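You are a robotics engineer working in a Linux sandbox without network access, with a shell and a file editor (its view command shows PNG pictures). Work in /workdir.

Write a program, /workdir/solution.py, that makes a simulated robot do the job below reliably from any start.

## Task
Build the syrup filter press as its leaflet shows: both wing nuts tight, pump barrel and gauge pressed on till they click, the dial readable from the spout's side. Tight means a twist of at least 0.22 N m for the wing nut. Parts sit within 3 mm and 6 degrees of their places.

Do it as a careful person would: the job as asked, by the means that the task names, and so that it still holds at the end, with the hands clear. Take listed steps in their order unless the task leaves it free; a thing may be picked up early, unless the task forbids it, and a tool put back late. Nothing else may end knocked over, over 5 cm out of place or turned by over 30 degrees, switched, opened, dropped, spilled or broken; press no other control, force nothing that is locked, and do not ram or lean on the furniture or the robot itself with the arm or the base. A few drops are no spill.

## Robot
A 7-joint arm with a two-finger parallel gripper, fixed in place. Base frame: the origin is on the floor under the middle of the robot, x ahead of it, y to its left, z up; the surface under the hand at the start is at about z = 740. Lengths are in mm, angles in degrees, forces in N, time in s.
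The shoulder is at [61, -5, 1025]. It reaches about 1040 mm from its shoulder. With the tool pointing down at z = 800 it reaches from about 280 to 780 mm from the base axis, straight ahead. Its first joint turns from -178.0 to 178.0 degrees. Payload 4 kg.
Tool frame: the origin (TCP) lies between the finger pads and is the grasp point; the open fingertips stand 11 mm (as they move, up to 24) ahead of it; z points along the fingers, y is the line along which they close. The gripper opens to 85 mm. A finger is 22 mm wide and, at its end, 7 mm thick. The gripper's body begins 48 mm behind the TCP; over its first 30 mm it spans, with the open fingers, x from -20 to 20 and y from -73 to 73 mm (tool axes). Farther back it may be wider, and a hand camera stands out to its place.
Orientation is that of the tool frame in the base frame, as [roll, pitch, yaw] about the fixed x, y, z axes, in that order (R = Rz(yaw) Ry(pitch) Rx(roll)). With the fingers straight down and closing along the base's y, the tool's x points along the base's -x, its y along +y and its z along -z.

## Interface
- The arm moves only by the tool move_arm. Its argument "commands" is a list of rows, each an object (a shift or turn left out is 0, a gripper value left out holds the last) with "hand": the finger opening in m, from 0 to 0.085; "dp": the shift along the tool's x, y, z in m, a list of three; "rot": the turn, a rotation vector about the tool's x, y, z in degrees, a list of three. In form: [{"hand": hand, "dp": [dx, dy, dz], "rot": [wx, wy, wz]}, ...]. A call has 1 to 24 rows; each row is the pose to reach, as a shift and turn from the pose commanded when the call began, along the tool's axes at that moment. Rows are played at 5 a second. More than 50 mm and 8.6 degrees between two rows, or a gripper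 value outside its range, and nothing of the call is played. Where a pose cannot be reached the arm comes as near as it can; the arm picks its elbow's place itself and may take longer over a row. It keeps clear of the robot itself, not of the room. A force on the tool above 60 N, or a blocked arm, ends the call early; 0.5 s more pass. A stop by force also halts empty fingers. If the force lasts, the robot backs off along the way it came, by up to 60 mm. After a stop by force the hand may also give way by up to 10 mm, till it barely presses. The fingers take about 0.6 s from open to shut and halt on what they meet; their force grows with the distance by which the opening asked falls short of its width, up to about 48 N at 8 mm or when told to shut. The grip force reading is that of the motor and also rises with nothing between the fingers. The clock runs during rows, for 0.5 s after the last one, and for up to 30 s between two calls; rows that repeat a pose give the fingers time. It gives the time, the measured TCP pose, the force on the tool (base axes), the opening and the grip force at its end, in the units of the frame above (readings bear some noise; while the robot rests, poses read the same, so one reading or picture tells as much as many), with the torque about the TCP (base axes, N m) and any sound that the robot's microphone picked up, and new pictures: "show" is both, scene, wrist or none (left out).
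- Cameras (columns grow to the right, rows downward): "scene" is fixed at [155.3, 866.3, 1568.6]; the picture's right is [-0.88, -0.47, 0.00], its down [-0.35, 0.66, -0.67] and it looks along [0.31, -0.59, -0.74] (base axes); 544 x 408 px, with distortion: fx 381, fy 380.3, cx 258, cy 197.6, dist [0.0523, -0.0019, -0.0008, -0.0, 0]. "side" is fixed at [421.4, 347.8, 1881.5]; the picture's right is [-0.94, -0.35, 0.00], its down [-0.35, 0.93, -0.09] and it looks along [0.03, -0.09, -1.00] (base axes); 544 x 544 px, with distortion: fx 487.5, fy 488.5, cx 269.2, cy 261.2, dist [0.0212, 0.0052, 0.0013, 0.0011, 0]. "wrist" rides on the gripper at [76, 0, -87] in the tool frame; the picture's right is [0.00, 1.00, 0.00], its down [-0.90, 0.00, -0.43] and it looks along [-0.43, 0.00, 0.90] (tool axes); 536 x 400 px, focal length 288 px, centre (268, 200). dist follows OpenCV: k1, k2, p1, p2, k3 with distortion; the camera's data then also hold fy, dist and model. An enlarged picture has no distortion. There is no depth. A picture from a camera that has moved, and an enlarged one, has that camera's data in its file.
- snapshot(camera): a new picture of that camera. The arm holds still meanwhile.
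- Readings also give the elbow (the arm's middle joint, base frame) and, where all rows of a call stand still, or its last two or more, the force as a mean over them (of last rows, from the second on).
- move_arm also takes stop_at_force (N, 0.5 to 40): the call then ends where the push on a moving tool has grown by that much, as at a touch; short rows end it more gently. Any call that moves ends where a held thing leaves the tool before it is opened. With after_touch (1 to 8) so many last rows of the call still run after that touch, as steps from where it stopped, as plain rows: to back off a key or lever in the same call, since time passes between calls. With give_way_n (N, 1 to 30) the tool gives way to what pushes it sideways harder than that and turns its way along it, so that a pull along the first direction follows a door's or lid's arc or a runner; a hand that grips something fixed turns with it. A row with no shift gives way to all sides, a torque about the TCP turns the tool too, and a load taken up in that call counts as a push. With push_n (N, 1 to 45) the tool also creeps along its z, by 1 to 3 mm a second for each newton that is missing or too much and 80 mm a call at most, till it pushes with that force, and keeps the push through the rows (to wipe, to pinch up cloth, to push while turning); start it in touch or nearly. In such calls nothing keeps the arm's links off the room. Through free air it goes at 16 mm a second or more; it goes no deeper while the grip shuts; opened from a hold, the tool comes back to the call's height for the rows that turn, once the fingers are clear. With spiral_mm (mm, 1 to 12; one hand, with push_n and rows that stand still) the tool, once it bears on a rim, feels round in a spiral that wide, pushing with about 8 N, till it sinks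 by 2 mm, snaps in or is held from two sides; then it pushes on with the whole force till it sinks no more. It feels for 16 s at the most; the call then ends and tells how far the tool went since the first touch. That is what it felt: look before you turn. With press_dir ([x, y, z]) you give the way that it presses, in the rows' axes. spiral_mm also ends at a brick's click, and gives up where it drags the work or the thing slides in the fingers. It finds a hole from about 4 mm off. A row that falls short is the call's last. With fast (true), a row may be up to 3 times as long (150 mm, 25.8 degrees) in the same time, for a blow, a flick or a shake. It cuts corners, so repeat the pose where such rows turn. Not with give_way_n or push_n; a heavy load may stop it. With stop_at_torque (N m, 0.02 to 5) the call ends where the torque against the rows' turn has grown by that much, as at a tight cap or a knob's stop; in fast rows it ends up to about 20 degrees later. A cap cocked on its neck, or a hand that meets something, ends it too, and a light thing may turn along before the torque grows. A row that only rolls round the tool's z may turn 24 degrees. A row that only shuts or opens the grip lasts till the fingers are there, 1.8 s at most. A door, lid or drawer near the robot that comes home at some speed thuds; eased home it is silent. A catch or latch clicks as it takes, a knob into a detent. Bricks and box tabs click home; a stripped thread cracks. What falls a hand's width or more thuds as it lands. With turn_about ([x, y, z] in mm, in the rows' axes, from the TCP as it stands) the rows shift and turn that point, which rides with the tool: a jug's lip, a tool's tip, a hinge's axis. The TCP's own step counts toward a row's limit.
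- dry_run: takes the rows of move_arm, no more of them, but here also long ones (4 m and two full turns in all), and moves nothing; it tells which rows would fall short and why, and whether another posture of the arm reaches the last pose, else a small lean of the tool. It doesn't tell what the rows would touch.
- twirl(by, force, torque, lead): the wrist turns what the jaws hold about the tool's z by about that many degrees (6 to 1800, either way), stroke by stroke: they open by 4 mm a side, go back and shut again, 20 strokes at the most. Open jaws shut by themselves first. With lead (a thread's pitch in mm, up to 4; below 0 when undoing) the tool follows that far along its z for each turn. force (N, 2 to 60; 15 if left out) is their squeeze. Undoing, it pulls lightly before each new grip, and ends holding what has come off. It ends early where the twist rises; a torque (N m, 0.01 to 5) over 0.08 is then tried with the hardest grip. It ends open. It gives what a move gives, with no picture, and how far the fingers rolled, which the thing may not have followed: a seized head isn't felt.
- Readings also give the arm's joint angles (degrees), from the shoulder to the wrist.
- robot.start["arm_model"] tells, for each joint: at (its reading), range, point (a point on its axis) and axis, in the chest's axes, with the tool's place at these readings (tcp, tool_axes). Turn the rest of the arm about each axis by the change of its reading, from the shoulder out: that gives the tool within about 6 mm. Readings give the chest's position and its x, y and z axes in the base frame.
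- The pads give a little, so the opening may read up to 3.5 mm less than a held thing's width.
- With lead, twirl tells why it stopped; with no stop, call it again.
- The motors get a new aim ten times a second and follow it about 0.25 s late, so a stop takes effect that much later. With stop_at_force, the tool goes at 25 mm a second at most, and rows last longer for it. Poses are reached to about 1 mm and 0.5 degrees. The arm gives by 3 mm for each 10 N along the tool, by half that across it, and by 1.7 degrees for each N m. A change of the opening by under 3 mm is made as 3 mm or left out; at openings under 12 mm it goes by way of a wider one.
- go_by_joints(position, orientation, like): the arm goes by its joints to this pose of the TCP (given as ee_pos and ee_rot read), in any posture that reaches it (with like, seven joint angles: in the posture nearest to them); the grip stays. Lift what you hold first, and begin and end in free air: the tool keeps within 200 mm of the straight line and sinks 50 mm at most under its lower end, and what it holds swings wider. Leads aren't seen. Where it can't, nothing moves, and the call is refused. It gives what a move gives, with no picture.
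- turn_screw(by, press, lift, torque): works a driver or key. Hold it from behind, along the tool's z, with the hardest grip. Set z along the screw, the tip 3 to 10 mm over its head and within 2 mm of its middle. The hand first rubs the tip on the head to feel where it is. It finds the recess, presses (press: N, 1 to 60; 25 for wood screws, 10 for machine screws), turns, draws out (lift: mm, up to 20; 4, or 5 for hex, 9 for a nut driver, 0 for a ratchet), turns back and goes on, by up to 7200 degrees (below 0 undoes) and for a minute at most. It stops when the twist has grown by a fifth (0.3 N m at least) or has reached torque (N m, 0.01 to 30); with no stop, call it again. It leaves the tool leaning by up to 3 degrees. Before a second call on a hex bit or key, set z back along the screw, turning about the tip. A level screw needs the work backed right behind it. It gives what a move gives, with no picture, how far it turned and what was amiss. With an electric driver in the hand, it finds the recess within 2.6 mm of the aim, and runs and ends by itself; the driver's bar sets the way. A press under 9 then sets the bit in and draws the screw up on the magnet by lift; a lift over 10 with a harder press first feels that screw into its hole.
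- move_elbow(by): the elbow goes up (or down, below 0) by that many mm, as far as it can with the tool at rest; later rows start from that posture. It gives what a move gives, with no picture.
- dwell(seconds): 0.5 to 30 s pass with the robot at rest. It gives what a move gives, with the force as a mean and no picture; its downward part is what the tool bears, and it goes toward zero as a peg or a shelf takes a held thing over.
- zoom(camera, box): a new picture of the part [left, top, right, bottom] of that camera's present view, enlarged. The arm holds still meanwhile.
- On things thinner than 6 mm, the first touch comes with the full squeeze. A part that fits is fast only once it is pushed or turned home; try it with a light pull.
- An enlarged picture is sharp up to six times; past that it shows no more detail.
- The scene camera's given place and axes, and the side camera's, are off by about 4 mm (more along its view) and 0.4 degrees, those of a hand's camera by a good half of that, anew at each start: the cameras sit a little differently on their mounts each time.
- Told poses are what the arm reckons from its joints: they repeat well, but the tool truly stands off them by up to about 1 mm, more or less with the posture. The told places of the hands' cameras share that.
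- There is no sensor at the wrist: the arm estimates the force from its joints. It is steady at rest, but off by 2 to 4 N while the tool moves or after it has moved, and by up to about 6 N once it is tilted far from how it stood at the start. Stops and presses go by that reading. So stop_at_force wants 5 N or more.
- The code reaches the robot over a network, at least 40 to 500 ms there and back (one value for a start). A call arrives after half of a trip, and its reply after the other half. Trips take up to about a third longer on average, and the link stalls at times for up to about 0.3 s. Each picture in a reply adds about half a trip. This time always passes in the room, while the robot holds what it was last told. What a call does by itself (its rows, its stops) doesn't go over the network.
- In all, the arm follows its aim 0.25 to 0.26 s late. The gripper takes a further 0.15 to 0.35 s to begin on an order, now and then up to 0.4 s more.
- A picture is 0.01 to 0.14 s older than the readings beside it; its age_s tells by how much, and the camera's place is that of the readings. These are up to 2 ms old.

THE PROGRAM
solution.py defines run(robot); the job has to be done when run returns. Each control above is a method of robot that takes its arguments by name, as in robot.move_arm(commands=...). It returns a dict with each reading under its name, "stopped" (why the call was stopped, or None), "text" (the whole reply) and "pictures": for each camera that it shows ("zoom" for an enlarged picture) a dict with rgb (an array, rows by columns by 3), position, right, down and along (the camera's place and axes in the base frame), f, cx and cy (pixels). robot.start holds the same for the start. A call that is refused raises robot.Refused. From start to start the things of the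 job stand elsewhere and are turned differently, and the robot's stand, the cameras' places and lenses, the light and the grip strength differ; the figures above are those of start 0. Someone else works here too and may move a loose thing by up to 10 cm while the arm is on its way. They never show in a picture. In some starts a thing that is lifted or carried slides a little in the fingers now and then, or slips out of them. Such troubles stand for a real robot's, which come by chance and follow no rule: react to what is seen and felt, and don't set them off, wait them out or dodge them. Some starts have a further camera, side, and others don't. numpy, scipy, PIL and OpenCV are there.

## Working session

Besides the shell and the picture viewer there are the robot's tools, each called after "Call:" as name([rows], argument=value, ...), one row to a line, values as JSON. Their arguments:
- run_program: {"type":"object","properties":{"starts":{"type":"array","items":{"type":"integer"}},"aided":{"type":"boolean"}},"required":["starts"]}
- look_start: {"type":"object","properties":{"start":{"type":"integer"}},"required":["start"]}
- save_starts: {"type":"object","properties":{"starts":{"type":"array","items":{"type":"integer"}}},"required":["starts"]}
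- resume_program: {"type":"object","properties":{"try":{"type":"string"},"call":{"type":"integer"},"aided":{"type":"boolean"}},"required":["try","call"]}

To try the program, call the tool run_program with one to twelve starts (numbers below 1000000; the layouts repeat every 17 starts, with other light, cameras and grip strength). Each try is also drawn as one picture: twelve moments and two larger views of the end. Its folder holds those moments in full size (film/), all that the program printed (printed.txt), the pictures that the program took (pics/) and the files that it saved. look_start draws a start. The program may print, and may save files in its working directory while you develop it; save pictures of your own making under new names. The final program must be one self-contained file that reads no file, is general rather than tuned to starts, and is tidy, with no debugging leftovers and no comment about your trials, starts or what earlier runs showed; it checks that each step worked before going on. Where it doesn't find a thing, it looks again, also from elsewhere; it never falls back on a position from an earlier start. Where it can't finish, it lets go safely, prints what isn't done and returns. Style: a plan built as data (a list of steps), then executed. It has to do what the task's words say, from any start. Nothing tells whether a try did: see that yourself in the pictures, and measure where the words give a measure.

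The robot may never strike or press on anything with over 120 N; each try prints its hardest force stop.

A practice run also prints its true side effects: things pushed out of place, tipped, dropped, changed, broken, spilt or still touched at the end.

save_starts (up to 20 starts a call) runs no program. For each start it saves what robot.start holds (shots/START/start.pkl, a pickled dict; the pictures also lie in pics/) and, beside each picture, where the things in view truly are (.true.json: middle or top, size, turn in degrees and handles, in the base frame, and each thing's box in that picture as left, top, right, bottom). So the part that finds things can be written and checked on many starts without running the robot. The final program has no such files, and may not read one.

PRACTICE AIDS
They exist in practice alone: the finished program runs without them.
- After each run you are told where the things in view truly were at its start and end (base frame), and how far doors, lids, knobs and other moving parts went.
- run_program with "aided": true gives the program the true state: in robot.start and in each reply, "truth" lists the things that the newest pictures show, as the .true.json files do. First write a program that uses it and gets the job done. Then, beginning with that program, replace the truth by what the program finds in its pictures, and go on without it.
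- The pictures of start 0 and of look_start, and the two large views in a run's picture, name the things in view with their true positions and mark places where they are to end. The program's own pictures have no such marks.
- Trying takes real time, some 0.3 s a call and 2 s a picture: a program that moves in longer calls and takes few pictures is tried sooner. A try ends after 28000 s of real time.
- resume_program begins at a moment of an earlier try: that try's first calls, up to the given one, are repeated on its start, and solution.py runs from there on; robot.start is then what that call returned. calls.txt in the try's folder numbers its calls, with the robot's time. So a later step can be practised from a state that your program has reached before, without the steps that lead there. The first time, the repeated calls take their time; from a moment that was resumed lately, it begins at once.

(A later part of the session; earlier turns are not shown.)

```bash
cd /workdir && cat src/c_kin.py src/d_pic.py
```

```text
# ---------------------------------------------------------------- the arm's joints

class Chain:
    """Forward and inverse kinematics from the robot's arm model, for many poses at once."""

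    def __init__(self, start):
        model = start["arm_model"]
        chest = pose(start["chest position"], np.transpose(start["chest axes"]))
        self.at = np.array(model["at"])
        self.low, self.high = np.transpose(model["range"])
        self.low[5] = 0.0  # the wrist always bends the same way
        self.points = carry(chest, model["point"])
        self.axes = unit(np.array(model["axis"]) @ chest[:3, :3].T)
        self.tool = chest @ pose(model["tcp"], Rotation.from_matrix(np.transpose(model["tool_axes"])).as_matrix())
        self.foot = self.points[0] * [1, 1, 0]

    def forward(self, joints):
        """Tool poses, and a point and the direction of each joint's axis."""
        joints = np.atleast_2d(joints)
        frames = np.tile(np.eye(4), (len(joints), 1, 1))
        step = frames.copy()
        points, axes = [], []
        for point, axis, turn in zip(self.points, self.axes, np.radians(joints - self.at).T):
            points.append(frames[:, :3, :3] @ point + frames[:, :3, 3])
            axes.append(frames[:, :3, :3] @ axis)
            step[:, :3, :3] = Rotation.from_rotvec(turn[:, None] * axis).as_matrix()
            step[:, :3, 3] = point - step[:, :3, :3] @ point
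            frames = frames @ step
        return frames @ self.tool, np.stack(points, 1), np.stack(axes, 1)

    def solve(self, tools, swivel=0.0):
        """Joint angles with the third joint at swivel, and how far each set is from its limits."""
        tools = np.reshape(tools, (-1, 4, 4))
        wrists = tools[:, :3, 3] - 310 * tools[:, :3, 2] - self.foot
        bearing = np.degrees(np.arctan2(wrists[:, 1], wrists[:, 0]))
        joints = np.tile([0.0, 35, swivel, 85, 0, 60, 0], (len(tools), 1))
        joints[:, 0] = bearing + 0.7 * swivel
        joints[:, 6] = np.degrees(np.arctan2(tools[:, 1, 1], tools[:, 0, 1])) + 90 - bearing
        free = [0, 1, 3, 4, 5, 6]
        for _ in range(40):
            reached, points, axes = self.forward(joints)
            turn = Rotation.from_matrix(tools[:, :3, :3] @ reached[:, :3, :3].transpose(0, 2, 1)).as_rotvec()
            miss = np.hstack([(tools - reached)[:, :3, 3] / 300, turn])
            if np.abs(miss).max() < 2e-4:
                break
            levers = np.cross(axes, reached[:, None, :3, 3] - points) / 300
            slopes = np.concatenate([levers, axes], 2)[:, free]
            normal = slopes @ slopes.transpose(0, 2, 1) + 1e-3 * np.eye(6)
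            step = np.degrees(np.linalg.solve(normal, slopes @ miss[..., None])[..., 0])
            joints[:, free] += step / np.maximum(1, np.abs(step).max(1, keepdims=True) / 25)
            joints[:, 3] = np.maximum(joints[:, 3], 3)
            flipped = joints[:, 5] < 0
            joints[flipped, 4:] = joints[flipped, 4:] * [1, -1, 1] + [180, 0, 180]
        joints = wrap(joints)
        margin = np.minimum(joints - self.low, self.high - joints).min(1)
        return joints, np.where(length(miss) < 0.005, margin, -99.0)


# ---------------------------------------------------------------- pictures

# Each colour's range of: brightness, red against green, and blue against green; as logarithms, beside the table's.
COLOURS = {"white": ((0.12, -0.38, 0.32), (2.0, -0.12, 0.68)), "paper": ((-3.0, -0.8, 0.24), (2.0, -0.13, 0.75)),
           "pale": ((-0.3, -0.38, 0.25), (2.0, -0.1, 0.68)), "grey": ((-0.8, -0.38, 0.28), (0.85, -0.1, 0.68)),
           "dial": ((-0.8, -0.38, 0.32), (2.0, -0.12, 0.68)), "steel": ((-1.0, -0.38, 0.26), (2.0, -0.08, 0.68)),
           "black": ((-3.0, -0.42, 0.3), (0.0, -0.1, 0.75)), "green": ((-2.0, -0.78, 0.15), (0.8, -0.42, 0.5)),
           "red": ((-3.0, 0.4, -0.1), (0.5, 3.0, 0.8)), "brass": ((-2.0, -0.6, -3.0), (1.0, 0.3, -0.12)),
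           "wood": ((-1.0, -0.18, 0.08), (0.8, 0.04, 0.3)), "bare": ((-1.5, -0.2, -0.17), (1.2, 0.14, 0.32))}
LIGHT = {"white", "pale", "grey", "dial"}
NEUTRAL = LIGHT | {"steel", "black"}
USUAL_BRIGHTNESS = 4.9
EMPTY, HIDDEN, PLAIN = 100, 101, 102


class Picture:
    """A picture of the hand camera. Its screens, as (shape, frame, slack), are the hand and other things in the way."""

    def __init__(self, data, camera, hand=()):
        self.rgb, self.f = data["rgb"], data["f"]
        self.centre, self.size = np.array([data["cx"], data["cy"]]) - 0.5, np.array(self.rgb.shape[1::-1])
        self.camera, self.hand, self.screens = camera, list(hand), list(hand)
        red, green, blue = cv2.split(cv2.GaussianBlur(self.rgb.astype(np.float32), (0, 0), 0.8))
        total = red + green + blue + 60
        self.tones = cv2.merge([np.log(total), 4 * (red - green) / total, 2 * (red + green - 2 * blue) / total])
        self.hues = np.log(cv2.merge([green + 6, (red + 6) / (green + 6), (blue + 6) / (green + 6)]))
        self.foreign = np.ones_like(red)  # 1 at or next to anything that is not wood
        self.glare = np.zeros(red.shape, bool)

    def balance(self, table):
        """Refers the hues to the table's colour, and to the brightness that wood has in this picture."""
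        self.hues[..., 1:] -= table
        wood = np.abs(self.hues[..., 1]) + np.abs(self.hues[..., 2] - 0.05) < 0.2
        self.hues[..., 0] -= np.percentile(self.hues[wood, 0], 60) if wood.mean() > 0.03 else USUAL_BRIGHTNESS
        self.foreign = cv2.dilate(np.float32(~self.coloured("bare")), np.ones((7, 7)))
        self.glare = self.glare_on_brass()

    def glare_on_brass(self):
        """The overexposed patches that have brass around them."""
        count, patches = cv2.connectedComponents(np.uint8(self.rgb[..., :2].min(2) > 232))
        inner, outer = (cv2.dilate(np.float32(patches), np.ones((size, size))).astype(int) for size in (3, 7))
        around = outer * (inner == 0)
        brass = np.bincount(around.ravel(), self.coloured("brass").ravel(), count)
        return (brass > 0.3 * np.bincount(around.ravel(), minlength=count))[inner] & (inner > 0)

    def project(self, points):
        local = carry(inverse(self.camera), points)
        return self.centre + self.f * local[..., :2] / np.maximum(local[..., 2:], 1), local[..., 2]

    def ground(self, pixels, level):
        """Where the lines of sight through the pixels meet this level."""
        rays = np.c_[(pixels - self.centre) / self.f, np.ones(len(pixels))] @ self.camera[:3, :3].T
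        return self.camera[:3, 3] + rays * (level - self.camera[2, 3]) / np.minimum(rays[:, 2:], -0.05)

    def coloured(self, colour):
        found = cv2.inRange(self.hues, *COLOURS[colour]) > 0
        return found | self.glare if colour == "brass" else found

    def paint(self, canvas, points, value):
        """Fills the convex outline of the points."""
        pixels, depth = self.project(points)
        if (depth > 10).any():
            cv2.fillConvexPoly(canvas, cv2.convexHull(np.rint(pixels[depth > 10]).astype(np.int32)), value)

    def drawing(self, shape, frame):
        """Per pixel: the number in COLOURS of the shape's colour there, or one of EMPTY, HIDDEN and PLAIN."""
        canvas, numbers = np.full(self.rgb.shape[:2], EMPTY, np.uint8), {name: n for n, name in enumerate(COLOURS)}
        eye = carry(inverse(frame), self.camera[:3, 3])
        solids = sorted(shape.solids, key=lambda solid: -abs(solid.hull_points[:, 2].mean() - eye[2]))
        own = [(carry(frame, solid.hull_points), numbers.get(solid.colour, PLAIN)) for solid in solids]
        others = [(carry(place, solid.hull_points), HIDDEN)
                  for other, place, _ in self.screens for solid in other.solids]
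        heights = [points[:, 2].mean() for points, _ in own + others]
        for number in np.argsort(sorted(heights[:len(own)]) + heights[len(own):], kind="stable"):
            self.paint(canvas, *(own + others)[number])
        marked = canvas.copy()
        for colour, outline, side in shape.marks:
            if side * (eye[2] - outline[0, 2]) > 0:
                self.paint(marked, carry(frame, outline), numbers.get(colour, PLAIN))
        return np.where(canvas == HIDDEN, canvas, marked)

    def evidence(self, colour):
        """1 where the picture has the colour, -1 where it has not, and 0 where a known thing may account for it."""
        mimics = {None, "paper", colour} | (NEUTRAL if colour in NEUTRAL else set())
        known = np.zeros(self.rgb.shape[:2], np.uint8)
        for shape, frame, _ in self.screens:
            for solid in shape.solids:
                if solid.colour in mimics:
                    self.paint(known, carry(frame, solid.hull_points), 1)
        result = (2 * self.coloured(colour) - 1).astype(np.float32) * (1 - cv2.dilate(known, np.ones((7, 7))))
        result[[0, -1]] = result[:, [0, -1]] = 0
        return result

    def shows(self, points):
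        """Which points are inside the picture and not behind a screen."""
        pixels, _ = self.project(points)
        shown = np.all((pixels > 3) & (pixels < self.size - 4), axis=1)
        for shape, frame, slack in self.screens:
            back = inverse(frame)
            shown[shown] = ~shape.hides(carry(back, self.camera[:3, 3]), carry(back, points[shown]), slack)
        return shown


def sample(image, pixels):
    pixels = pixels.astype(np.float32)
    return cv2.remap(image, pixels[..., 0], pixels[..., 1], cv2.INTER_LINEAR, borderMode=cv2.BORDER_REPLICATE)


# ---------------------------------------------------------------- fitting a shape to the edges in pictures

def nudge(step):
    return pose(step[:3]) @ spin(*step[3:])


def search_lines(shape, frame, picture, offsets):
    """For each visible edge point: the point, the way across, the strength of the edges met, and the most to expect."""
    points, directions, plainness = shape.outline(carry(inverse(frame), picture.camera[:3, 3]))
    points, directions = carry(frame, points), directions @ frame[:3, :3].T
    sight = unit(points - picture.camera[:3, 3])
    across = np.cross(sight, directions)
    usable = picture.shows(points) & (length(across) > 0.25)
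    if not usable.any():
        return np.zeros((0, 3)), np.zeros((0, 3)), np.zeros((0, len(offsets))), np.zeros((0, 1))
    points, across, sight, plainness = points[usable], unit(across[usable]), sight[usable], plainness[usable, None]
    pixels, depth = picture.project(points[:, None] + offsets[:, None] * across[:, None])
    tangent = unit(picture.project(points + np.cross(across, sight))[0] - picture.project(points)[0])[:, None]
    normal = tangent[..., ::-1] * [1, -1]
    change = sum(sample(picture.tones, pixels + along * tangent + normal)
                 - sample(picture.tones, pixels + along * tangent - normal) for along in (-1.5, 0, 1.5)) / 3
    strength = length(change)
    peak = np.zeros(strength.shape, bool)
    peak[:, 1:-1] = (strength[:, 1:-1] >= strength[:, :-2]) & (strength[:, 1:-1] > strength[:, 2:])
    plausible = 0.25 + 0.75 * sample(picture.foreign, pixels) if shape.unlike_wood else 1
    return points, across, peak * plausible * plainness * strength ** 2 / (strength ** 2 + 0.08 ** 2), plainness


def nearest_peaks(strength, offsets, width):
    """For each place on each line: the edge that draws it most, and how strongly."""
    order = np.argsort(-strength, axis=1)[:, :8]
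    places, weights = offsets[order], np.take_along_axis(strength, order, 1)
    pull = weights[:, None] * np.exp(-0.5 * ((offsets[:, None] - places[:, None]) / width) ** 2)
    best = pull.argmax(2)
    return np.take_along_axis(places, best, 1), pull.max(2)


def fit(shape, guess, pictures, doubt, axes=np.eye(4), reach=6.0):
    """The pose near guess whose edges best meet those in the pictures, and the share of edges met.

    doubt is how far the guess may be off: three shifts and three turns in the given axes.
    """
    doubt = np.maximum(doubt, 1e-3)
    pivot = pose(carry(guess, shape.middle), axes[:3, :3])
    random = np.random.default_rng(0)
    moved, frame, quality = np.zeros(6), guess, 0.0
    fine = max(0.25, 0.7 * min(length(pivot[:3, 3] - picture.camera[:3, 3]) / picture.f for picture in pictures))
    for span, starts, scatter in ((reach, 60, 1.0), (reach / 2, 30, 0.4), (5 * fine, 1, 0), (4 * fine, 1, 0)):
        span = max(span, 4 * fine)
        offsets = np.linspace(-span, span, 81)
        found = [search_lines(shape, frame, picture, offsets) for picture in pictures]
        points, across, strength, expected = map(np.vstack, zip(*found))
        if len(points) < 15:
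            return frame, 0.0
        levers = points - pivot[:3, 3] - axes[:3, :3] @ moved[:3]
        slopes = np.hstack([across @ axes[:3, :3], np.radians(np.cross(levers, across) @ axes[:3, :3])])
        steps = random.normal(size=(starts, 6)) * doubt * scatter
        steps[0] = 0
        lines = np.arange(len(points))
        for width in np.geomspace(max(span / 5, fine), max(span / 20, fine), 3):
            places, pull = nearest_peaks(strength, offsets, width)
            stiffness = 8 * (width / doubt) ** 2
            for _ in range(5):
                spot = np.clip(np.rint((steps @ slopes.T + span) * 40 / span).astype(int), 0, 80)
                weights = pull[lines, spot]
                normal = (weights[:, None] * slopes.T) @ slopes + np.diag(stiffness)
                aim = (weights * places[lines, spot]) @ slopes - stiffness * moved
                steps = np.linalg.solve(normal, aim[..., None])[..., 0]
        best = np.argmax(weights.sum(1) - 4 * (((moved + steps) / doubt) ** 2).sum(1))
        moved, quality = moved + steps[best], weights[best].sum() / expected.sum()
        frame = pivot @ nudge(moved) @ inverse(pivot) @ guess
    return frame, quality
```

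```bash
cd /workdir && cat src/e_find.py src/f_arm.py
```

```text
# ---------------------------------------------------------------- finding a thing in pictures

UPRIGHT, LYING, ON_END, OVERTURNED, ABOUT = np.eye(4), spin(x=90), spin(y=90), spin(x=180), spin(z=180)
PLATE_ATTITUDES = [UPRIGHT, spin(y=25), spin(y=55), spin(x=35), spin(x=65), LYING]
ATTITUDES = {"pad": PLATE_ATTITUDES, "frame": PLATE_ATTITUDES, "waffle": PLATE_ATTITUDES,
             "head": [*PLATE_ATTITUDES, ON_END],
             "nut": [UPRIGHT, LYING, LYING @ spin(z=20), LYING @ spin(z=-20), spin(x=118), OVERTURNED, spin(y=53)],
             "gauge": [spin(x=tilt) for tilt in (0, 28, 56, 90, 120, 150, 180)],
             "barrel": [spin(x=tilt) for tilt in (0, 45, 70, 90, 110, 135, 180)],
             "plunger": [spin(x=tilt) for tilt in (0, 45, 70, 90, 110, 180)]}
# How much of a thing has to show for it to be fully believed, where that is less than usual.
MOSTLY_HIDDEN = {"plunger": 0.45, "stand": 0.4, "leaflet": 0.4, "pad tray": 0.4, "plate tray": 0.4}
# The turns that leave a thing looking nearly the same.
TWINS = {"stand": [ABOUT], "head": [ABOUT, shift(z=15) @ OVERTURNED, shift(z=15) @ OVERTURNED @ ABOUT]}


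def table_hue(pictures):
    """The colour of the table top, which is the yellowest large surface in view."""
    hues = np.vstack([picture.hues[::4, ::4, 1:].reshape(-1, 2) for picture in pictures])
    return np.median(hues[(hues[:, 1] < -0.38) & (hues[:, 0] < 0.35)], axis=0)


def level_axes(frame):
    """Axes with z up and x along the thing's own x, or across its axis if it lies on its side."""
    x = frame[:3, 0] if abs(frame[2, 2]) > 0.85 else np.cross(frame[:3, 2], UP)
    return spin(z=heading(x))


def agreement(shape, frame, pictures):
    """The share of the shape's pixels in the right colour, that of bare wood around it, and the former's number."""
    right, drawn, bare, around = 30, 60, 1, 1
    for picture in pictures:
        drawing = picture.drawing(shape, frame)
        inner = cv2.erode(drawing, np.ones((3, 3))) == cv2.dilate(drawing, np.ones((3, 3)))
        for number, colour in enumerate(COLOURS):
            pixels = inner & (drawing == number)
            if pixels.any():
                credit = np.float32(picture.coloured(colour))
                if colour in LIGHT:  # it may lie in a shadow or catch the light
                    credit = np.maximum(credit, 0.65 * picture.coloured("steel"))
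                elif colour == "steel":  # an upright side mirrors the table
                    credit = np.maximum(credit, 0.9 * abs(frame[2, 2]))
                right += cv2.dilate(credit, np.ones((3, 3)))[pixels].sum()
                drawn += pixels.sum()
        own = np.uint8((drawing != EMPTY) & (drawing != HIDDEN))
        band = (cv2.dilate(own, np.ones((21, 21))) > cv2.dilate(own, np.ones((7, 7)))) & (drawing == EMPTY)
        bare, around = bare + picture.coloured("bare")[band].sum(), around + band.sum()
    return right / drawn, bare / around, right


def share_shown(shape, frame, pictures):
    """How much of the shape, its underside apart, shows in one picture or another."""
    points = carry(frame, shape.skin(20))
    points = points[points[:, 2] > points[:, 2].min() + 4]
    return np.mean(np.any([picture.shows(points) for picture in pictures], axis=0))


def dial_up(frame, picture):
    """The gauge's pose turned about its axis as its red needle shows, if that does show."""
    turns = np.arange(0, 360, 1.0)
    spokes = np.array([ring(radius, 28.7, count=360) for radius in np.arange(5, 11.5, 0.5)])
    redness = sample(picture.hues, picture.project(carry(frame, spokes))[0])[..., 1]
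    redness = np.median(redness - np.median(redness), axis=0)
    offsets = wrap(turns - turns[redness.argmax()])
    weights = np.maximum(0, redness - redness.max() / 3) * (np.abs(offsets) < 20)
    if redness.max() > 0.12 and angle(frame[:3, 2], picture.camera[:3, 3] - frame[:3, 3]) < 65:
        return frame @ spin(z=turns[redness.argmax()] + np.average(offsets, weights=weights) - NEEDLE)
    return frame


def tray_guesses(plates):
    """The tray poses that put the most of these plates into its slots."""
    if not plates:
        return np.zeros((0, 4, 4))
    frames = np.array([pose([*plate.middle[:2], TABLE]) @ spin(z=heading(plate.frame[:3, 0]) + turn) @ shift(slot, 42)
                       for plate in plates for turn in (90, -90) for slot in (-132, -44, 44, 132)])
    corners = frames[:, :2] @ np.array([[170, 130, 0, 1], [-170, 130, 0, 1]]).T
    same = np.abs(corners[:, None] - corners).max((2, 3)) < 25
    distinct = ~np.tril(same, -1).any(1)
    return frames[distinct & (same.sum(1) >= same.sum(1).max() - 1)]


class Search:
    """Looks for one kind of thing: first by its colours, then by its edges."""

    def __init__(self, kind, shape, pictures, relief):
        self.kind, self.shape, self.pictures, self.relief = kind, shape, pictures, relief
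        self.random, self.evidence = np.random.default_rng(0), {}
        for picture in pictures:
            maps = {colour: picture.evidence(colour) for colour in self.shape.patches()}
            floor = np.minimum(0, np.max(list(maps.values()), axis=0))  # one of its colours may hide another
            for colour, (_, normals) in self.shape.patches().items():
                blur = 0.4 * np.sqrt(length(normals).mean()) / self.pixel_size(picture)
                evidence = np.maximum(maps[colour], floor)
                if colour == "steel":  # it may mirror any colour
                    evidence = np.maximum(evidence, -0.15)
                self.evidence[picture, colour] = cv2.GaussianBlur(evidence, (0, 0), blur)

    def pixel_size(self, picture):
        return (picture.camera[2, 3] - TABLE) / picture.f

    def near(self, place):
        """The pictures that may show a thing at this place."""
        return [picture for picture in self.pictures
                if np.all(np.abs(picture.project(place)[0] - picture.size / 2)
                          < picture.size / 2 + self.shape.radius / self.pixel_size(picture))]

    def blobs(self, allowed):
        """Patches of the thing's colours of about the right size, as (colour, picture, pixel, place)."""
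        found = []
        for (picture, colour), evidence in self.evidence.items():
            _, _, stats, middles = cv2.connectedComponentsWithStats(np.uint8(evidence > 0.2))
            normals = self.shape.patches()[colour][1]
            expected = np.array([length(normals).sum() / 4, 1 + normals[:, 2].clip(0).sum()])  # on average; from above
            sizes = stats[1:, [cv2.CC_STAT_AREA]] * self.pixel_size(picture) ** 2 / expected
            found += [(np.abs(np.log(size)).min(), colour, picture, pixel, place)
                      for size, pixel, place in zip(sizes, middles[1:], picture.ground(middles[1:], TABLE + 20))
                      if size[0] > 0.08 and size.min() < 6 and allowed(place)]
        kept = []
        for _, colour, *blob in sorted(found, key=lambda blob: blob[0]):
            others = [other[3] for other in kept if other[0] == colour]
            if len(others) < 12 and all(length(other - blob[2]) > 0.4 * self.shape.radius for other in others):
                kept.append((colour, *blob))
        return kept

    def explained(self, frames, pictures):
        """For each pose, the number of pixels in the right colour, less that in a wrong one."""
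        total = np.zeros(len(frames))
        for picture in pictures:
            local = (inverse(picture.camera) @ frames).astype(np.float32)
            eyes = -np.einsum("nij,ni->nj", local[:, :3, :3], local[:, :3, 3])
            column, row = picture.centre.tolist()
            for colour, (points, normals) in self.shape.patches().items():
                x, y, z = (local[:, :3, :3] @ points.T + local[:, :3, 3:]).transpose(1, 0, 2)
                scale = np.float32(picture.f) / np.maximum(z, 20)
                areas = np.maximum(0, eyes @ normals.T - (points * normals).sum(1)) * scale * scale * scale / picture.f
                evidence = self.evidence[picture, colour]
                values = cv2.remap(evidence, column + scale * x, row + scale * y, cv2.INTER_LINEAR)
                total += np.einsum("ij,ij->i", areas, values)
        return total

    def likeness(self, frame, pictures):
        colours, bare, _ = agreement(self.shape, frame, pictures)
        shown = share_shown(self.shape, frame, pictures) / MOSTLY_HIDDEN.get(self.kind, 0.8)
        return colours ** 3 * min(1, shown) ** 2 * min(1, 1.25 * bare)

    def likeliest(self, frames, count):
        return list(frames[np.argsort(-self.explained(frames, self.pictures))[:count]]) if len(frames) else []

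    def floors(self, picture, pixel):
        """The levels on which a thing at this pixel may lie: the table or a tray, and whatever else is behind it."""
        if self.kind not in ATTITUDES:
            return [TABLE]
        levels = TABLE + np.arange(204, 20, -4)
        behind = [level for level in levels if self.relief.height(picture.ground(pixel[None], level))[0] >= level]
        return [TABLE + 8, *behind[:1]]

    def rough(self, colour, picture, pixel, attitude, floor, pictures):
        """The best pose in this attitude with that colour near the pixel, by colours alone, and what it explains."""
        shape, random = self.shape, self.random
        points, normals = shape.patches()[colour]
        centred = attitude @ pose(-np.average(points, 0, np.maximum(1e-6, normals @ attitude[2, :3])))
        height = floor - carry(centred, shape.corners)[:, 2].min()
        best = np.array([[*picture.ground(pixel[None], height)[0, :2], 0.0]])
        for count, stray, turn in ((300, 0.2, 360), (160, 0.2, 20), (120, 0.1, 10), (80, 0.05, 5), (60, 0.02, 2)):
            trials = best[random.integers(len(best), size=count)]
            trials = np.vstack([best, trials + random.normal(size=(count, 3)) * [*[stray * shape.radius] * 2, turn]])
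            frames = np.tile(np.eye(4), (len(trials), 1, 1))
            frames[:, :3, :3] = Rotation.from_euler("z", trials[:, 2:], degrees=True).as_matrix()
            frames[:, :3, 3] = np.c_[trials[:, :2], np.full(len(trials), height)]
            areas = self.explained(frames @ centred, pictures)
            order = np.argsort(-areas)
            best = trials[order[:count // 20]]
        return frames[order[0]] @ centred, areas[order[0]]

    def guesses(self, allowed):
        """Rough poses that the colours suggest, the most promising first."""
        found = []
        for colour, picture, pixel, place in self.blobs(allowed):
            pictures = self.near(place)
            tries = [self.rough(colour, picture, pixel, attitude, floor, pictures)
                     for floor in self.floors(picture, pixel) for attitude in ATTITUDES.get(self.kind, [UPRIGHT])]
            most = max(area for _, area in tries)
            found += [(self.likeness(frame, pictures) * area / most, frame) for frame, area in tries
                      if area > 0.6 * most > 0 and allowed(carry(frame, self.shape.middle))]
        found.sort(key=lambda guess: -guess[0])
        return [frame for promise, frame in found[:8] if promise > 0.25 * found[0][0]]

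    def sharpened(self, frame):
        """The pose fitted to the edges, its merit, and how much of the pictures it accounts for."""
        shape, stray = self.shape, np.clip(self.shape.radius / 15, 2, 8)
        pictures, axes = self.near(carry(frame, shape.middle)), level_axes(frame)
        if not pictures:
            return frame, 0.0, 0.0
        doubt = np.array([stray, stray, 6, 6, 6, 6] if self.kind in ATTITUDES else [stray, stray, 0.5, 0.1, 0.1, 3])
        frame = fit(shape, frame, pictures, doubt, axes, reach=2.5 * stray)[0]
        frame = max((frame @ twin for twin in [UPRIGHT, *TWINS.get(self.kind, [])]),
                    key=lambda twin: agreement(shape, twin, pictures)[0])
        frame, edges = fit(shape, frame, pictures, doubt / 2, axes, reach=stray)
        return frame, edges * self.likeness(frame, pictures), agreement(shape, frame, pictures)[2] / len(pictures)


# ---------------------------------------------------------------- the arm

class Arm:
    """The robot's controls, in terms of poses."""

    def __init__(self, robot):
        self.robot, self.reading, self.chain = robot, dict(robot.start), Chain(robot.start)
        self.opening, self.aim, self.hue, self.clicks = self.width, self.tool, None, 0
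        first = robot.start["pictures"]["wrist"]
        axes = Rotation.from_matrix(np.transpose([first["right"], first["down"], first["along"]])).as_matrix()
        self.view = Picture(first, pose(first["position"], axes))
        self.mount = inverse(self.tool) @ self.view.camera

    @property
    def tool(self):
        turn = Rotation.from_euler("xyz", self.reading["ee_rot"], degrees=True)
        return pose(self.reading["ee_pos"], turn.as_matrix())

    @property
    def width(self):
        return float(np.clip(self.reading["width"], 0, 85))

    @property
    def joints(self):
        return np.array(self.reading["joint angles"])

    def call(self, control, **arguments):
        reply = getattr(self.robot, control)(**arguments)
        self.reading.update(reply)
        self.clicks += any(word in str(reply.get("heard")) for word in ("snap", "click"))
        if control != "zoom":
            self.aim = self.tool
        return reply

    def rows(self, steps, **options):
        """Plays poses given in the present tool frame; returns why the arm stopped early, if it did."""
        commands = [{"hand": self.opening / 1000, "dp": list(step[:3, 3] / 1000), "rot": list(turn_of(step))}
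                    for step in steps]
        return self.call("move_arm", commands=commands, **options)["stopped"]

    def move(self, *poses, stride=40.0, rest=2, **options):
        """Goes through the poses in straight lines; returns why the arm stopped early, if it did.

        Half of what the last move missed by is made up for.
        """
        path = [between(self.aim, self.tool, 0.5)]
        for goal in poses:
            last = path[-1]
            count = int(max(length((goal - last)[:3, 3]) / stride, length(turn_of(inverse(last) @ goal)) / 8)) + 1
            path += [between(last, goal, (row + 1) / count) for row in range(count)]
        path += [path[-1]] * rest
        for first in range(0, len(path) - 1, 24):
            stopped = self.rows(inverse(path[first]) @ np.array(path[first + 1:first + 25]), **options)
            if stopped:
                return stopped
        self.aim = path[-1]
        return None

    def grip(self, opening):
        self.opening = float(np.clip(opening, 0, 85))
        self.rows([np.eye(4)])

    def push(self, force, **options):
        """Presses along the tool with that force for a second."""
        self.call("move_arm", commands=[{"hand": self.opening / 1000}] * 5, push_n=force, **options)

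    def swing(self, joints):
        """Goes to these joint angles along a straight line in joint space."""
        start = self.joints
        pieces = int(abs(joints[0] - start[0]) / 60) + 1
        for aim in np.linspace(start, joints, pieces + 1)[1:]:
            path = self.chain.forward(np.linspace(self.joints, aim, 9))[0]
            orientation = Rotation.from_matrix(path[-1, :3, :3]).as_euler("xyz", degrees=True)
            try:
                stopped = self.call("go_by_joints", position=list(path[-1, :3, 3]), orientation=list(orientation),
                                    like=list(aim))["stopped"]
            except self.robot.Refused:
                stopped = self.move(*path[1:])
            if stopped:
                raise Trouble(f"the arm was stopped on its way: {stopped}")

    def snap(self, points, load=()):
        """An enlarged picture that takes in these points."""
        self.view.camera = self.tool @ self.mount
        size = self.view.size
        pixels = np.clip(self.view.project(points)[0], 0, size)
        low, high = pixels.min(0) - 14, pixels.max(0) + 14
        half = np.clip(((high - low) / size).max(), 1 / 6, 1) * size / 2
        middle = np.clip((low + high) / 2, half, size - half)
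        return self.zoom(np.r_[middle - half, middle + half], load)

    def zoom(self, box, load=()):
        data = self.call("zoom", camera="wrist", box=[float(side) for side in box])["pictures"]["zoom"]
        width = round(self.width)
        picture = Picture(data, self.tool @ self.mount,
                          [(fingers(width), self.tool, 1.0), (hand(width, True), self.tool, 2.0), *load])
        if self.hue is not None:
            picture.balance(self.hue)
        return picture

    def calibrate(self):
        """Finds how the camera sits on its mount from where it sees the open fingers."""
        pads = finger_pads(85.2)
        pictures = [self.snap(carry(self.tool, solid.corners)) for solid in pads.solids[2:]]
        for picture in pictures:
            picture.screens = []
        seen, quality = fit(pads, self.tool, pictures, [4, 4, 4, 1.5, 1.5, 1.5], self.tool, reach=10)
        if quality > 0.7:
            self.mount = inverse(seen) @ pictures[0].camera
        return quality > 0.7
```

```bash
cd /workdir && cat src/g_plan.py
```

```text
# ---------------------------------------------------------------- what stands on the table

PLATES, ROLLERS = ("pad", "frame", "waffle", "head"), ("barrel", "plunger", "gauge")
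TRAYS = {"pad tray": ("pad",), "plate tray": ("frame", "waffle", "head")}
STOCK = ("stand", *["pad"] * 4, "leaflet", "head", "waffle", "frame", "frame", "plunger", "barrel", "gauge",
         "nut", "nut", *TRAYS)
MISSING, LOOSE, HELD, BUILT = "missing", "loose", "held", "built"


@dataclass(eq=False)
class Thing:
    kind: str
    frame: np.ndarray = None  # where it was last known to be
    state: str = MISSING
    failed: list = field(default_factory=list)  # pinches that did not get hold of it
    visited: list = field(default_factory=list)  # places from and toward which it has been pushed
    mirages: list = field(default_factory=list)  # places where a close look did not show it
    leads: list = field(default_factory=list)  # poses that it may well have, besides its last one
    origins: list = field(default_factory=list)  # poses from which it has been taken

    @property
    def shape(self):
        return SHAPES[self.kind]

    @property
    def middle(self):
        return carry(self.frame, self.shape.middle)

    @property
    def corners(self):
        return carry(self.frame, self.shape.corners)

    @property
    def tilt(self):
        return angle(self.frame[:3, 2], UP)

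    @property
    def is_part(self):
        return self.kind in ATTITUDES

    def trust(self, frame):
        """Less than 1 for a pose near which the thing has been looked for in vain."""
        return 0.6 ** sum(length((carry(frame, self.shape.middle) - place)[:2]) < 30 for place in self.mirages)


class Relief:
    """The height of whatever stands on each square millimetre of the table."""

    def __init__(self, things):
        self.fine = np.full(MAP_SIZE, TABLE, np.float32)
        for thing in things:
            for solid in thing.shape.solids:
                spots = cells(carry(thing.frame, solid.corners))
                patch = tuple(slice(low, high + 1) for low, high in zip(spots.min(0), spots.max(0)))
                places = np.dstack(np.mgrid[patch]) + MAP_CORNER
                self.fine[patch] = np.maximum(self.fine[patch], solid.tops(thing.frame, places))
        self.coarse = cv2.dilate(self.fine, np.ones((13, 13)))

    def height(self, points, coarse=False):
        spots = cells(points)
        return (self.coarse if coarse else self.fine)[spots[..., 0], spots[..., 1]]

    def gap(self, frames, points, coarse=False):
        """For each frame, the least height of its points above the relief."""
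        frames = np.reshape(frames, (-1, 4, 4)).astype(np.float32)
        points = points.astype(np.float32) @ frames[:, :3, :3].transpose(0, 2, 1) + frames[:, None, :3, 3]
        return (points[..., 2] - self.height(points, coarse)).min(1)

    def crowding(self, tools, pinch):
        """For each tool pose, a cost for how little room the hand has there; infinite if it has none."""
        room = self.gap(tools, hand(pinch.width + pinch.stroke).skin(12), coarse=True)
        cost = np.where(room > 4, np.maximum(0, 20 - room) / 10, np.inf)
        for margin, penalty in ((0.5, np.inf), (2.0, 3.0), (4.0, 1.0)):
            left = np.flatnonzero(np.isfinite(cost))
            if len(left):
                cost[left[self.gap(tools[left], fingers(pinch.width, pinch.stroke, margin).skin(3)) < 0.3]] += penalty
        return cost


class Scene:
    """What is known of the things on the table, kept up to date from pictures."""

    def __init__(self):
        self.things = [Thing(kind) for kind in STOCK]
        self.stand = self.things[0]

    def all(self, kinds=STOCK, states=(LOOSE, BUILT)):
        return [thing for thing in self.things if thing.kind in kinds and thing.state in states]

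    def relief(self, *without):
        """A missing thing still counts where it was last seen."""
        return Relief([thing for thing in self.all(states=(LOOSE, BUILT, MISSING))
                       if thing.frame is not None and thing not in without])

    def screen(self, pictures, *subjects):
        """Notes in the pictures what may hide the subjects; the stand and the leaflet count even when missing."""
        known = self.all(ATTITUDES) + self.all(("stand", "leaflet"), (LOOSE, MISSING))
        others = [(thing.shape, thing.frame, 0.8) for thing in known
                  if thing.frame is not None and thing not in subjects]
        for picture in pictures:
            picture.screens = picture.hand + others

    def riders(self, thing):
        return self.all(states=(BUILT,)) if thing is self.stand else []

    def note(self, thing, frame):
        if not thing.is_part:
            frame = levelled(shift(z=TABLE - frame[2, 3]) @ frame)
        for rider in self.riders(thing):
            rider.frame = frame @ inverse(thing.frame) @ rider.frame
        thing.frame, thing.state = frame, BUILT if thing.state == BUILT else LOOSE

    def whole(self, thing, pictures):
        """The shape of the thing with all that is built onto it; the pictures are made ready to look for that."""
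        members = [thing, *self.riders(thing)]
        self.screen(pictures, *members)
        if len(members) == 1:
            return thing.shape
        return joined([(member.shape, levelled(inverse(thing.frame) @ member.frame)) for member in members])

    def search(self, thing, pictures, least, reach=np.inf):
        """Looks for the thing within reach of its last place; returns whether it was found with that much merit."""
        search = Search(thing.kind, self.whole(thing, pictures), pictures, self.relief(thing))
        leaflet = Relief(self.all(("leaflet",)))

        def allowed(place):
            near = thing.frame is None or length((place - thing.middle)[:2]) < reach
            with_stand = self.stand.frame is None or length((place - self.stand.middle)[:2]) < 750
            return near and with_stand and 200 < length(place[:2]) < 1100 and leaflet.height(place, True) < TABLE + 20

        if thing.kind not in TRAYS:
            guesses = search.guesses(allowed)
        else:
            guesses = search.likeliest(tray_guesses(self.all(TRAYS[thing.kind], (LOOSE,))), 6 * (thing.frame is None))
        if thing.frame is not None:
            falls = np.arange(0, max(1, thing.corners[:, 2].min() - TABLE), 12)
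            guesses += [shift(z=-fall) @ thing.frame for fall in falls]
        frame, merit, _ = max(map(search.sharpened, guesses + thing.leads), default=(None, 0.0, 0.0),
                              key=lambda found: (found[1] > least, found[1] * found[2] ** 0.5 * thing.trust(found[0])))
        log("search", thing.kind, merit, *(() if frame is None else (frame[:3, 3], angle(frame[:3, 2], UP))))
        if merit > least:
            self.note(thing, frame)
        return merit > least

    def neighbours(self, thing, gap):
        """The loose things that come within that gap of the thing, the nearest first."""
        others = [other for other in self.all(states=(LOOSE,)) if other is not thing]
        points = carry(thing.frame, thing.shape.skin(12))
        gaps = [KDTree(carry(other.frame, other.shape.skin(12))).query(points)[0].min() for other in others]
        return [others[number] for number in np.argsort(gaps) if gaps[number] < gap]

    def measure_around(self, thing, pictures):
        """Measures anew whatever stands close enough to the thing to be in the fingers' way."""
        for other in self.neighbours(thing, 45):
            self.screen(pictures, other)
            if other.kind in TRAYS:
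                frame, edges = fit(other.shape, other.frame, pictures, [2, 2, 0.3, 0.1, 0.1, 0.7])
                pushed, more = fit(other.shape, other.frame, pictures, [12, 12, 0.3, 0.1, 0.1, 3], reach=30)
                frame, edges = (pushed, more) if more > 1.3 * edges else (frame, edges)
                log("  tray", edges, (frame - other.frame)[:3, 3])
                if edges > 0.25:
                    self.note(other, frame)
            elif other.is_part and share_shown(other.shape, other.frame, pictures) > 0.6:
                self.search(other, pictures, 0.3, reach=30)

    def take_stock(self, pictures, reach=np.inf):
        """Checks by their colours that the things in view are still there, then looks for the missing ones.

        From round to round, less merit is demanded of them.
        """
        for thing in self.all((*ATTITUDES, "stand"), (LOOSE,)):
            in_view = share_shown(self.whole(thing, pictures), thing.frame, pictures) > 0.8
            self.screen(pictures, thing)
            if in_view and agreement(thing.shape, thing.frame, pictures)[0] < 0.6:
                log("  gone", thing.kind, agreement(thing.shape, thing.frame, pictures)[0], thing.middle)
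                thing.state = MISSING
        for least in (0.42, 0.25):
            for thing in self.all(states=(MISSING,)):
                self.search(thing, pictures, least if thing.is_part else least / 2, reach)

    def measure(self, thing, pictures, doubt, turns=(0,)):
        """Fits the thing near where it is thought to be, trying these turns about its axis."""
        self.screen(pictures, thing)
        frame, merit = refit(thing, [thing.frame @ spin(z=turn) for turn in turns], pictures, doubt,
                             level_axes(thing.frame))
        log("measure", thing.kind, merit, (frame - thing.frame)[:3, 3], turn_of(frame @ inverse(thing.frame)))
        keep(pictures[-1], thing.shape, frame)
        if merit < 0.13:
            thing.state = MISSING
            raise Trouble(f"the {thing.kind} is not where it was")
        self.note(thing, frame)

    def ground(self, thing):
        """A map of what is surely table: the area between the other things."""
        corners = np.vstack([other.corners for other in self.all() if other is not thing])
        return cv2.fillConvexPoly(np.zeros(MAP_SIZE, np.uint8), cv2.convexHull(cells(corners)[:, ::-1].copy()), 1)

    def free_spots(self, thing):
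        """A few level places with room around them; for a part that can roll, also some within a tray's walls."""
        heights, ground = self.relief(thing).fine, self.ground(thing)
        uneven = cv2.dilate(heights, np.ones((3, 3))) - heights > 1
        room = cv2.distanceTransform(ground * (heights < TABLE + 8) * ~uneven, cv2.DIST_L2, 5)
        places = np.dstack(np.mgrid[:MAP_SIZE[0], :MAP_SIZE[1]]) + MAP_CORNER
        distance = length(places - thing.middle[:2])
        merit = -np.maximum(0, np.abs(length(places) - 570) - 60) / 3
        roomy = np.where(room > min(thing.shape.radius + 12, 50), merit + np.minimum(room, 90) - distance / 20, -np.inf)
        walled = np.where((room > 35) & (heights > TABLE + 3), merit + np.minimum(room, 48) - distance / 10, -np.inf)
        spots = []
        for merit, count in ((roomy, 4), (walled, 3 * (thing.kind in ROLLERS))):
            while count and np.isfinite(merit.max()):
                spot = np.unravel_index(merit.argmax(), MAP_SIZE)
                spots.append(np.r_[places[spot], heights[spot]])
                merit[length(places - places[spot]) < 70] = -np.inf
                count -= 1
        return spots

    def resting(self, thing, attitudes):
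        """Poses in which the thing has one of these attitudes: at the free spots, or for a plate on a tray's rails."""
        frames, spots = [], self.free_spots(thing)
        for attitude in attitudes:
            x, y, _ = carry(attitude, thing.shape.middle)
            centred = shift(-x, -y, -carry(attitude, thing.shape.corners)[:, 2].min()) @ attitude
            frames += [pose(spot) @ spin(z=yaw) @ centred for spot in spots for yaw in range(0, 360, 30)]
        if thing.kind in PLATES and attitudes[0] is UPRIGHT:
            frames += [tray.frame @ shift(x, -38, 18) @ spin(z=turn)
                       for tray in self.all(TRAYS) for x in range(-120, 121, 40) for turn in (90, -90)]
        frames = np.reshape(frames, (-1, 4, 4))
        return frames[self.relief(thing).gap(frames, thing.shape.skin(4), coarse=True) > -1]


def refit(thing, guesses, pictures, doubt, axes, reach=6.0):
    """The best fit of the thing near one of the guesses, and its merit. A fit counts for more, the more of it shows."""
    fits = []
    for guess in guesses:
        frame, edges = fit(thing.shape, guess, pictures, doubt, axes, reach)
        colours, _, pixels = agreement(thing.shape, frame, pictures)
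        fits.append((frame, edges * colours ** 2, pixels))
    frame, merit, _ = max(fits, key=lambda found: found[1] * found[2] ** 0.5)
    return dial_up(frame, pictures[-1]) if thing.kind == "gauge" else frame, merit


# ---------------------------------------------------------------- choosing a grip

LIFT = 35.0


@dataclass
class Pinch:
    """A way to take a thing: a point between the fingers, their closing line, and how far the tips pass the point."""
    point: np.ndarray
    across: np.ndarray
    width: float
    depths: tuple
    cost: float = 0.0
    firm: bool = True  # whether it holds the thing well enough to turn it over or to build it in
    stroke: float = 12.0
    leans: tuple = (0, -10, 10, -20, 20, -30, 30, -35, 40, 45, 50, 55, 60, 65)

    def resembles(self, other, within):
        return (self.width == other.width and length(self.point - other.point) < within
                and abs(self.across @ other.across) > 0.93)


def pinches(thing):
    """The ways to take a thing as it stands or lies, in the base frame."""
    frame, lying = thing.frame, 30 < thing.tilt < 150
    x, y, axis = frame[:3, :3].T
    level = unit(np.cross(axis, UP))
    lengthwise = np.cross(UP, level)

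    def at(*point):
        return carry(frame, point)

    if thing.kind in PLATES:
        depths = (9.5, 7.0, 4.5, 3.0, 2.0, 1.0) if thing.kind == "pad" else (12.0, 9.0, 5.0, 2.0)
        ways = [Pinch(at(along, 0, THICKNESS[thing.kind] / 2), y, PLATE_WIDTH, depths, abs(along) / 12,
                      leans=Pinch.leans[:9]) for along in (0, -15, 15, -30, 30, -50, 50)]
        bars = [Pinch(at(along, side * 24.5, 6), y, 9, (5.0, 2.0), 6, leans=Pinch.leans[:7])
                for side in (-1, 1) for along in (0, -22, 22)]
        return ways + bars if thing.kind == "frame" else ways
    if thing.kind == "nut" and not lying:
        return [Pinch(at(0, 0, 17), x, 38, (11.0, 7.0, 4.0), stroke=10)]
    if thing.kind == "nut":
        droop = 19 * abs(x[2]) * UP  # the fingers have to reach the lower wing
        return [*(Pinch(at(0, 0, z) - droop, level, 38, (7.0, 5.0, 3.5, 2.5, 1.8, 1.2, 0.6), abs(z - 16) / 3, stroke=8,
                        leans=(0, -10, 10, -20, 20)) for z in (16, 13, 19)),
                Pinch(at(0, 0, 11.5), lengthwise, 23, (6.0, 3.0), 1, False, 8),
                Pinch(at(0, 0, 5.5) + 6 * UP, lengthwise, 11, (2.0, 1.0, 0.0, -1.0), 4, False, 8),
                *(Pinch(at(side * 13, 0, 24), level, 11, (5.0,), 3, False, 6) for side in (-1, 1))]
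    width, heights = {"gauge": (36, (21,)), "barrel": (33, (60, 45)), "plunger": (30, (90,))}[thing.kind]
    if not lying:
        return [Pinch(at(0, 0, z), np.cos(turn) * x + np.sin(turn) * y, width, (14.0, 9.0, 5.0), rank)
                for rank, z in enumerate(heights) for turn in np.radians(np.arange(0, 180, 15))]
    ways = [Pinch(at(0, 0, z), level, width, (12.0, 9.0, 5.0), rank) for rank, z in enumerate(heights)]
    ways += [Pinch(at(0, 0, z), level, width, (3.0, 1.5), 2, False, 8) for z in heights]
    ways += [Pinch(at(0, 0, z), unit(level + slope * UP), width, (9.0, 5.0), 2 + rank)
             for rank, z in enumerate(heights) for slope in (-0.2, 0.2)]
    if thing.kind == "plunger":
        return [*ways, Pinch(at(0, 0, 56), level, 24, (7.0, 4.0), 2), Pinch(at(0, 0, 40), level, 8, (6.0,), 1, False)]
    span = thing.shape.corners[:, 2].max()
    return [*ways, Pinch(thing.middle, lengthwise, span, (4.0, -4.0), 3, False, min(8, 85 - span))]


def slant_cost(slant):
    return np.abs(slant) / 15 + (slant / 40) ** 2


def grips(pinch):
    """Tool poses for a pinch, and what each costs."""
    down = -unit(UP - pinch.across * pinch.across[2])
    tools, costs = [], []
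    for y in (pinch.across, -pinch.across):
        square = pose(pinch.point, np.transpose([np.cross(y, down), y, down]))
        for lean in pinch.leans:
            for depth in pinch.depths:
                tools.append(square @ spin(y=lean) @ shift(z=depth - fingertip(pinch.width)))
                costs.append(pinch.cost + 4 * (1 - (depth + 2) / (pinch.depths[0] + 2)) + slant_cost(lean))
    return np.array(tools), np.array(costs)


def strain(chain, tools, joints=None):
    """Joint angles for each tool pose, and a cost for being near the arm's limits and far from the given joints."""
    solved, margin = chain.solve(tools)
    margin = np.minimum(margin, solved[:, 3] - 10)
    cost = np.where(margin > 1.5, np.maximum(0, 25 - margin) / 8 + 2 * np.maximum(0, 9 - margin), np.inf)
    return solved, cost if joints is None else cost + np.abs(solved - joints).max(1) / 150


def carrying_cost(thing, goals):
    """A cost for each goal: a part that can roll away should neither go far nor onto the open table."""
    lowest = (goals[:, 2] @ np.c_[thing.shape.corners, np.ones(len(thing.shape.corners))].T).min(1)
    return (thing.kind in ROLLERS) * (length(goals[:, :3, 3] - thing.frame[:3, 3]) / 50 + 2 * (lowest < TABLE + 3))


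def cheapest_end(chain, relief, pinch, ends, joints, costs, seating, least=np.inf):
    """The number of the best tool pose in which to let go, and its total cost; None if none costs under least.

    joints and costs tell for each of these ends where the arm comes from and what getting there has cost.
    For seating a part, the hand has to be nearly upright.
    """
    rise, steepest = (9.0, 32.0) if seating else (0.5, 72.0)
    slants = np.degrees(np.arccos(np.clip(-ends[:, 2, 2], -1, 1)))
    totals, best = np.where(slants < steepest, costs + slant_cost(slants), np.inf), None
    joints = np.broadcast_to(joints, (len(ends), 7))
    for batch in np.split(np.argsort(totals), np.arange(100, len(ends), 100)):
        batch = batch[totals[batch] < least]
        if len(batch):
            totals[batch] += relief.crowding(shift(z=rise) @ ends[batch], pinch)
            batch = batch[totals[batch] < least]
        if len(batch):
            totals[batch] += strain(chain, ends[batch], joints[batch])[1]
            if totals[batch].min() < least:
                best, least = batch[totals[batch].argmin()], totals[batch].min()
    return best, least


def choose_grip(arm, relief, thing, goals, seating=False, firm=True):
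    """The best pinch for taking the thing to one of the goals, with the tool's pose in the thing's frame; or None."""
    best, least = None, np.inf
    for pinch in pinches(thing):
        has_failed = any(pinch.resembles(other, thing.shape.radius / 4) for other in thing.failed)
        if pinch.cost > least or firm and not pinch.firm or abs(pinch.across[2]) > 0.8 or has_failed:
            continue
        tools, costs = grips(pinch)
        costs += relief.crowding(tools, pinch)
        tools, costs = tools[costs < least], costs[costs < least]
        if len(tools) and len(goals):
            joints, extra = strain(arm.chain, tools, arm.joints)
            costs += extra + strain(arm.chain, shift(z=LIFT) @ tools)[1]
            holds = inverse(thing.frame) @ tools
            grip, goal = np.mgrid[:len(tools), :len(goals)].reshape(2, -1)
            end, least = cheapest_end(arm.chain, relief, pinch, goals[goal] @ holds[grip], joints[grip],
                                      costs[grip] + carrying_cost(thing, goals)[goal], seating, least)
            if end is not None:
                best = pinch, holds[grip[end]]
    return best


# ---------------------------------------------------------------- choosing a push

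def settled(relief, thing, frame):
    """Roughly the pose in which the thing comes to rest from this one: it sinks, and a plate also tips toward level."""
    shape, axis = thing.shape, frame[:3, 2] * np.sign(frame[2, 2] + 0.02)
    tip = unit(np.cross(axis, UP)) * angle(axis, UP) * (thing.kind in PLATES)
    pivot = pose(carry(frame, shape.middle))
    frames = [pivot @ spin(*share * tip) @ inverse(pivot) @ frame for share in np.linspace(0, 1, 7)]
    core = shape.middle + (shape.skin(4) - shape.middle) * (1 - 4 / np.ptp(shape.corners, axis=0))  # 2 mm inside
    gaps = relief.gap(frames, core)
    return shift(z=2 - gaps.max()) @ frames[gaps.argmax()]


def pushes(arm, scene, thing):
    """Straight pushes as (way, distance): first those that lead to where it can be gripped, then any others."""
    relief, found = scene.relief(thing), []
    beyond = cv2.distanceTransform(1 - scene.ground(thing), cv2.DIST_L2, 5)
    for turn in range(0, 360, 30):
        way = (level_axes(thing.frame) @ spin(z=turn))[:3, 0]
        frame, distance, grippable = settled(relief, thing, thing.frame), 0, []
        while distance < 120 and len(grippable) < 2:
            moved = Thing(thing.kind, settled(relief, thing, pose(5 * way) @ frame))
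            rises = moved.middle[2] > carry(frame, thing.shape.middle)[2] + 2.5
            if rises or beyond[tuple(cells(moved.middle))] > beyond[tuple(cells(thing.middle))] + 10:
                break
            frame, distance = moved.frame, distance + 5
            if distance % 15 == 0 and choose_grip(arm, relief, moved, frame[None], firm=False):
                grippable.append(distance)
        if distance >= 10:
            distance = grippable[-1] if grippable else min(distance, 60)
            cost = distance / 30 - len(grippable) if grippable else 8 - distance / 20
            repeats = sum(length((thing.middle + distance * way - place)[:2]) < 15 for place in thing.visited)
            found.append((cost + 1.5 * (turn % 90 > 0) + 6 * repeats, way, distance))
    return [push[1:] for push in sorted(found, key=lambda push: push[0])]


def push_path(chain, relief, thing, way, distance):
    """Two tool poses between which the shut fingers, as low as they can go, push the thing that far; or None."""
    own, tips, body = Relief([thing]), fingers(0, 0, 1.5).skin(3), hand(0).skin(12)
    alongs = np.arange(-thing.shape.radius - 40, distance, 3)
    aside = np.cross(UP, way)
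    half = np.ptp(thing.corners @ aside) / 2
    options = [(share, yaw, lean) for share in (0, -0.3, 0.3, -0.6, 0.6) for yaw in range(0, 360, 45)
               for lean in (0, -15, 15, -30, 30)]
    for share, yaw, lean in sorted(options, key=lambda o: 5 * abs(o[0]) + (o[1] % 90 > 0) + abs(o[2]) / 15):
        tool = downward(thing.middle + share * half * aside, heading(way) + yaw, lean) @ shift(z=-fingertip(0))
        line = np.array([pose(along * way) @ tool for along in alongs])
        # How far each pose has to be raised to pass over the other things, and over the thing itself.
        floor = np.maximum(1 - relief.gap(line, tips), 5 - relief.gap(line, body, coarse=True))
        over = -own.gap(line, tips)
        for first in np.flatnonzero(over[2:] - floor[2:] > 2.5):
            last = min(first + 2 + distance // 3, len(line) - 1)
            lift = max(floor[first:last + 1].max(), over[first + 2:first + 5].max() - 14)
            if over[first] < lift < over[first + 2] - 2.5:
                path = shift(z=lift) @ line[[first, last]]
                if own.gap(path[0], body)[0] > 0 and np.isfinite(strain(chain, path)[1]).all():
                    return path
    return None
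```

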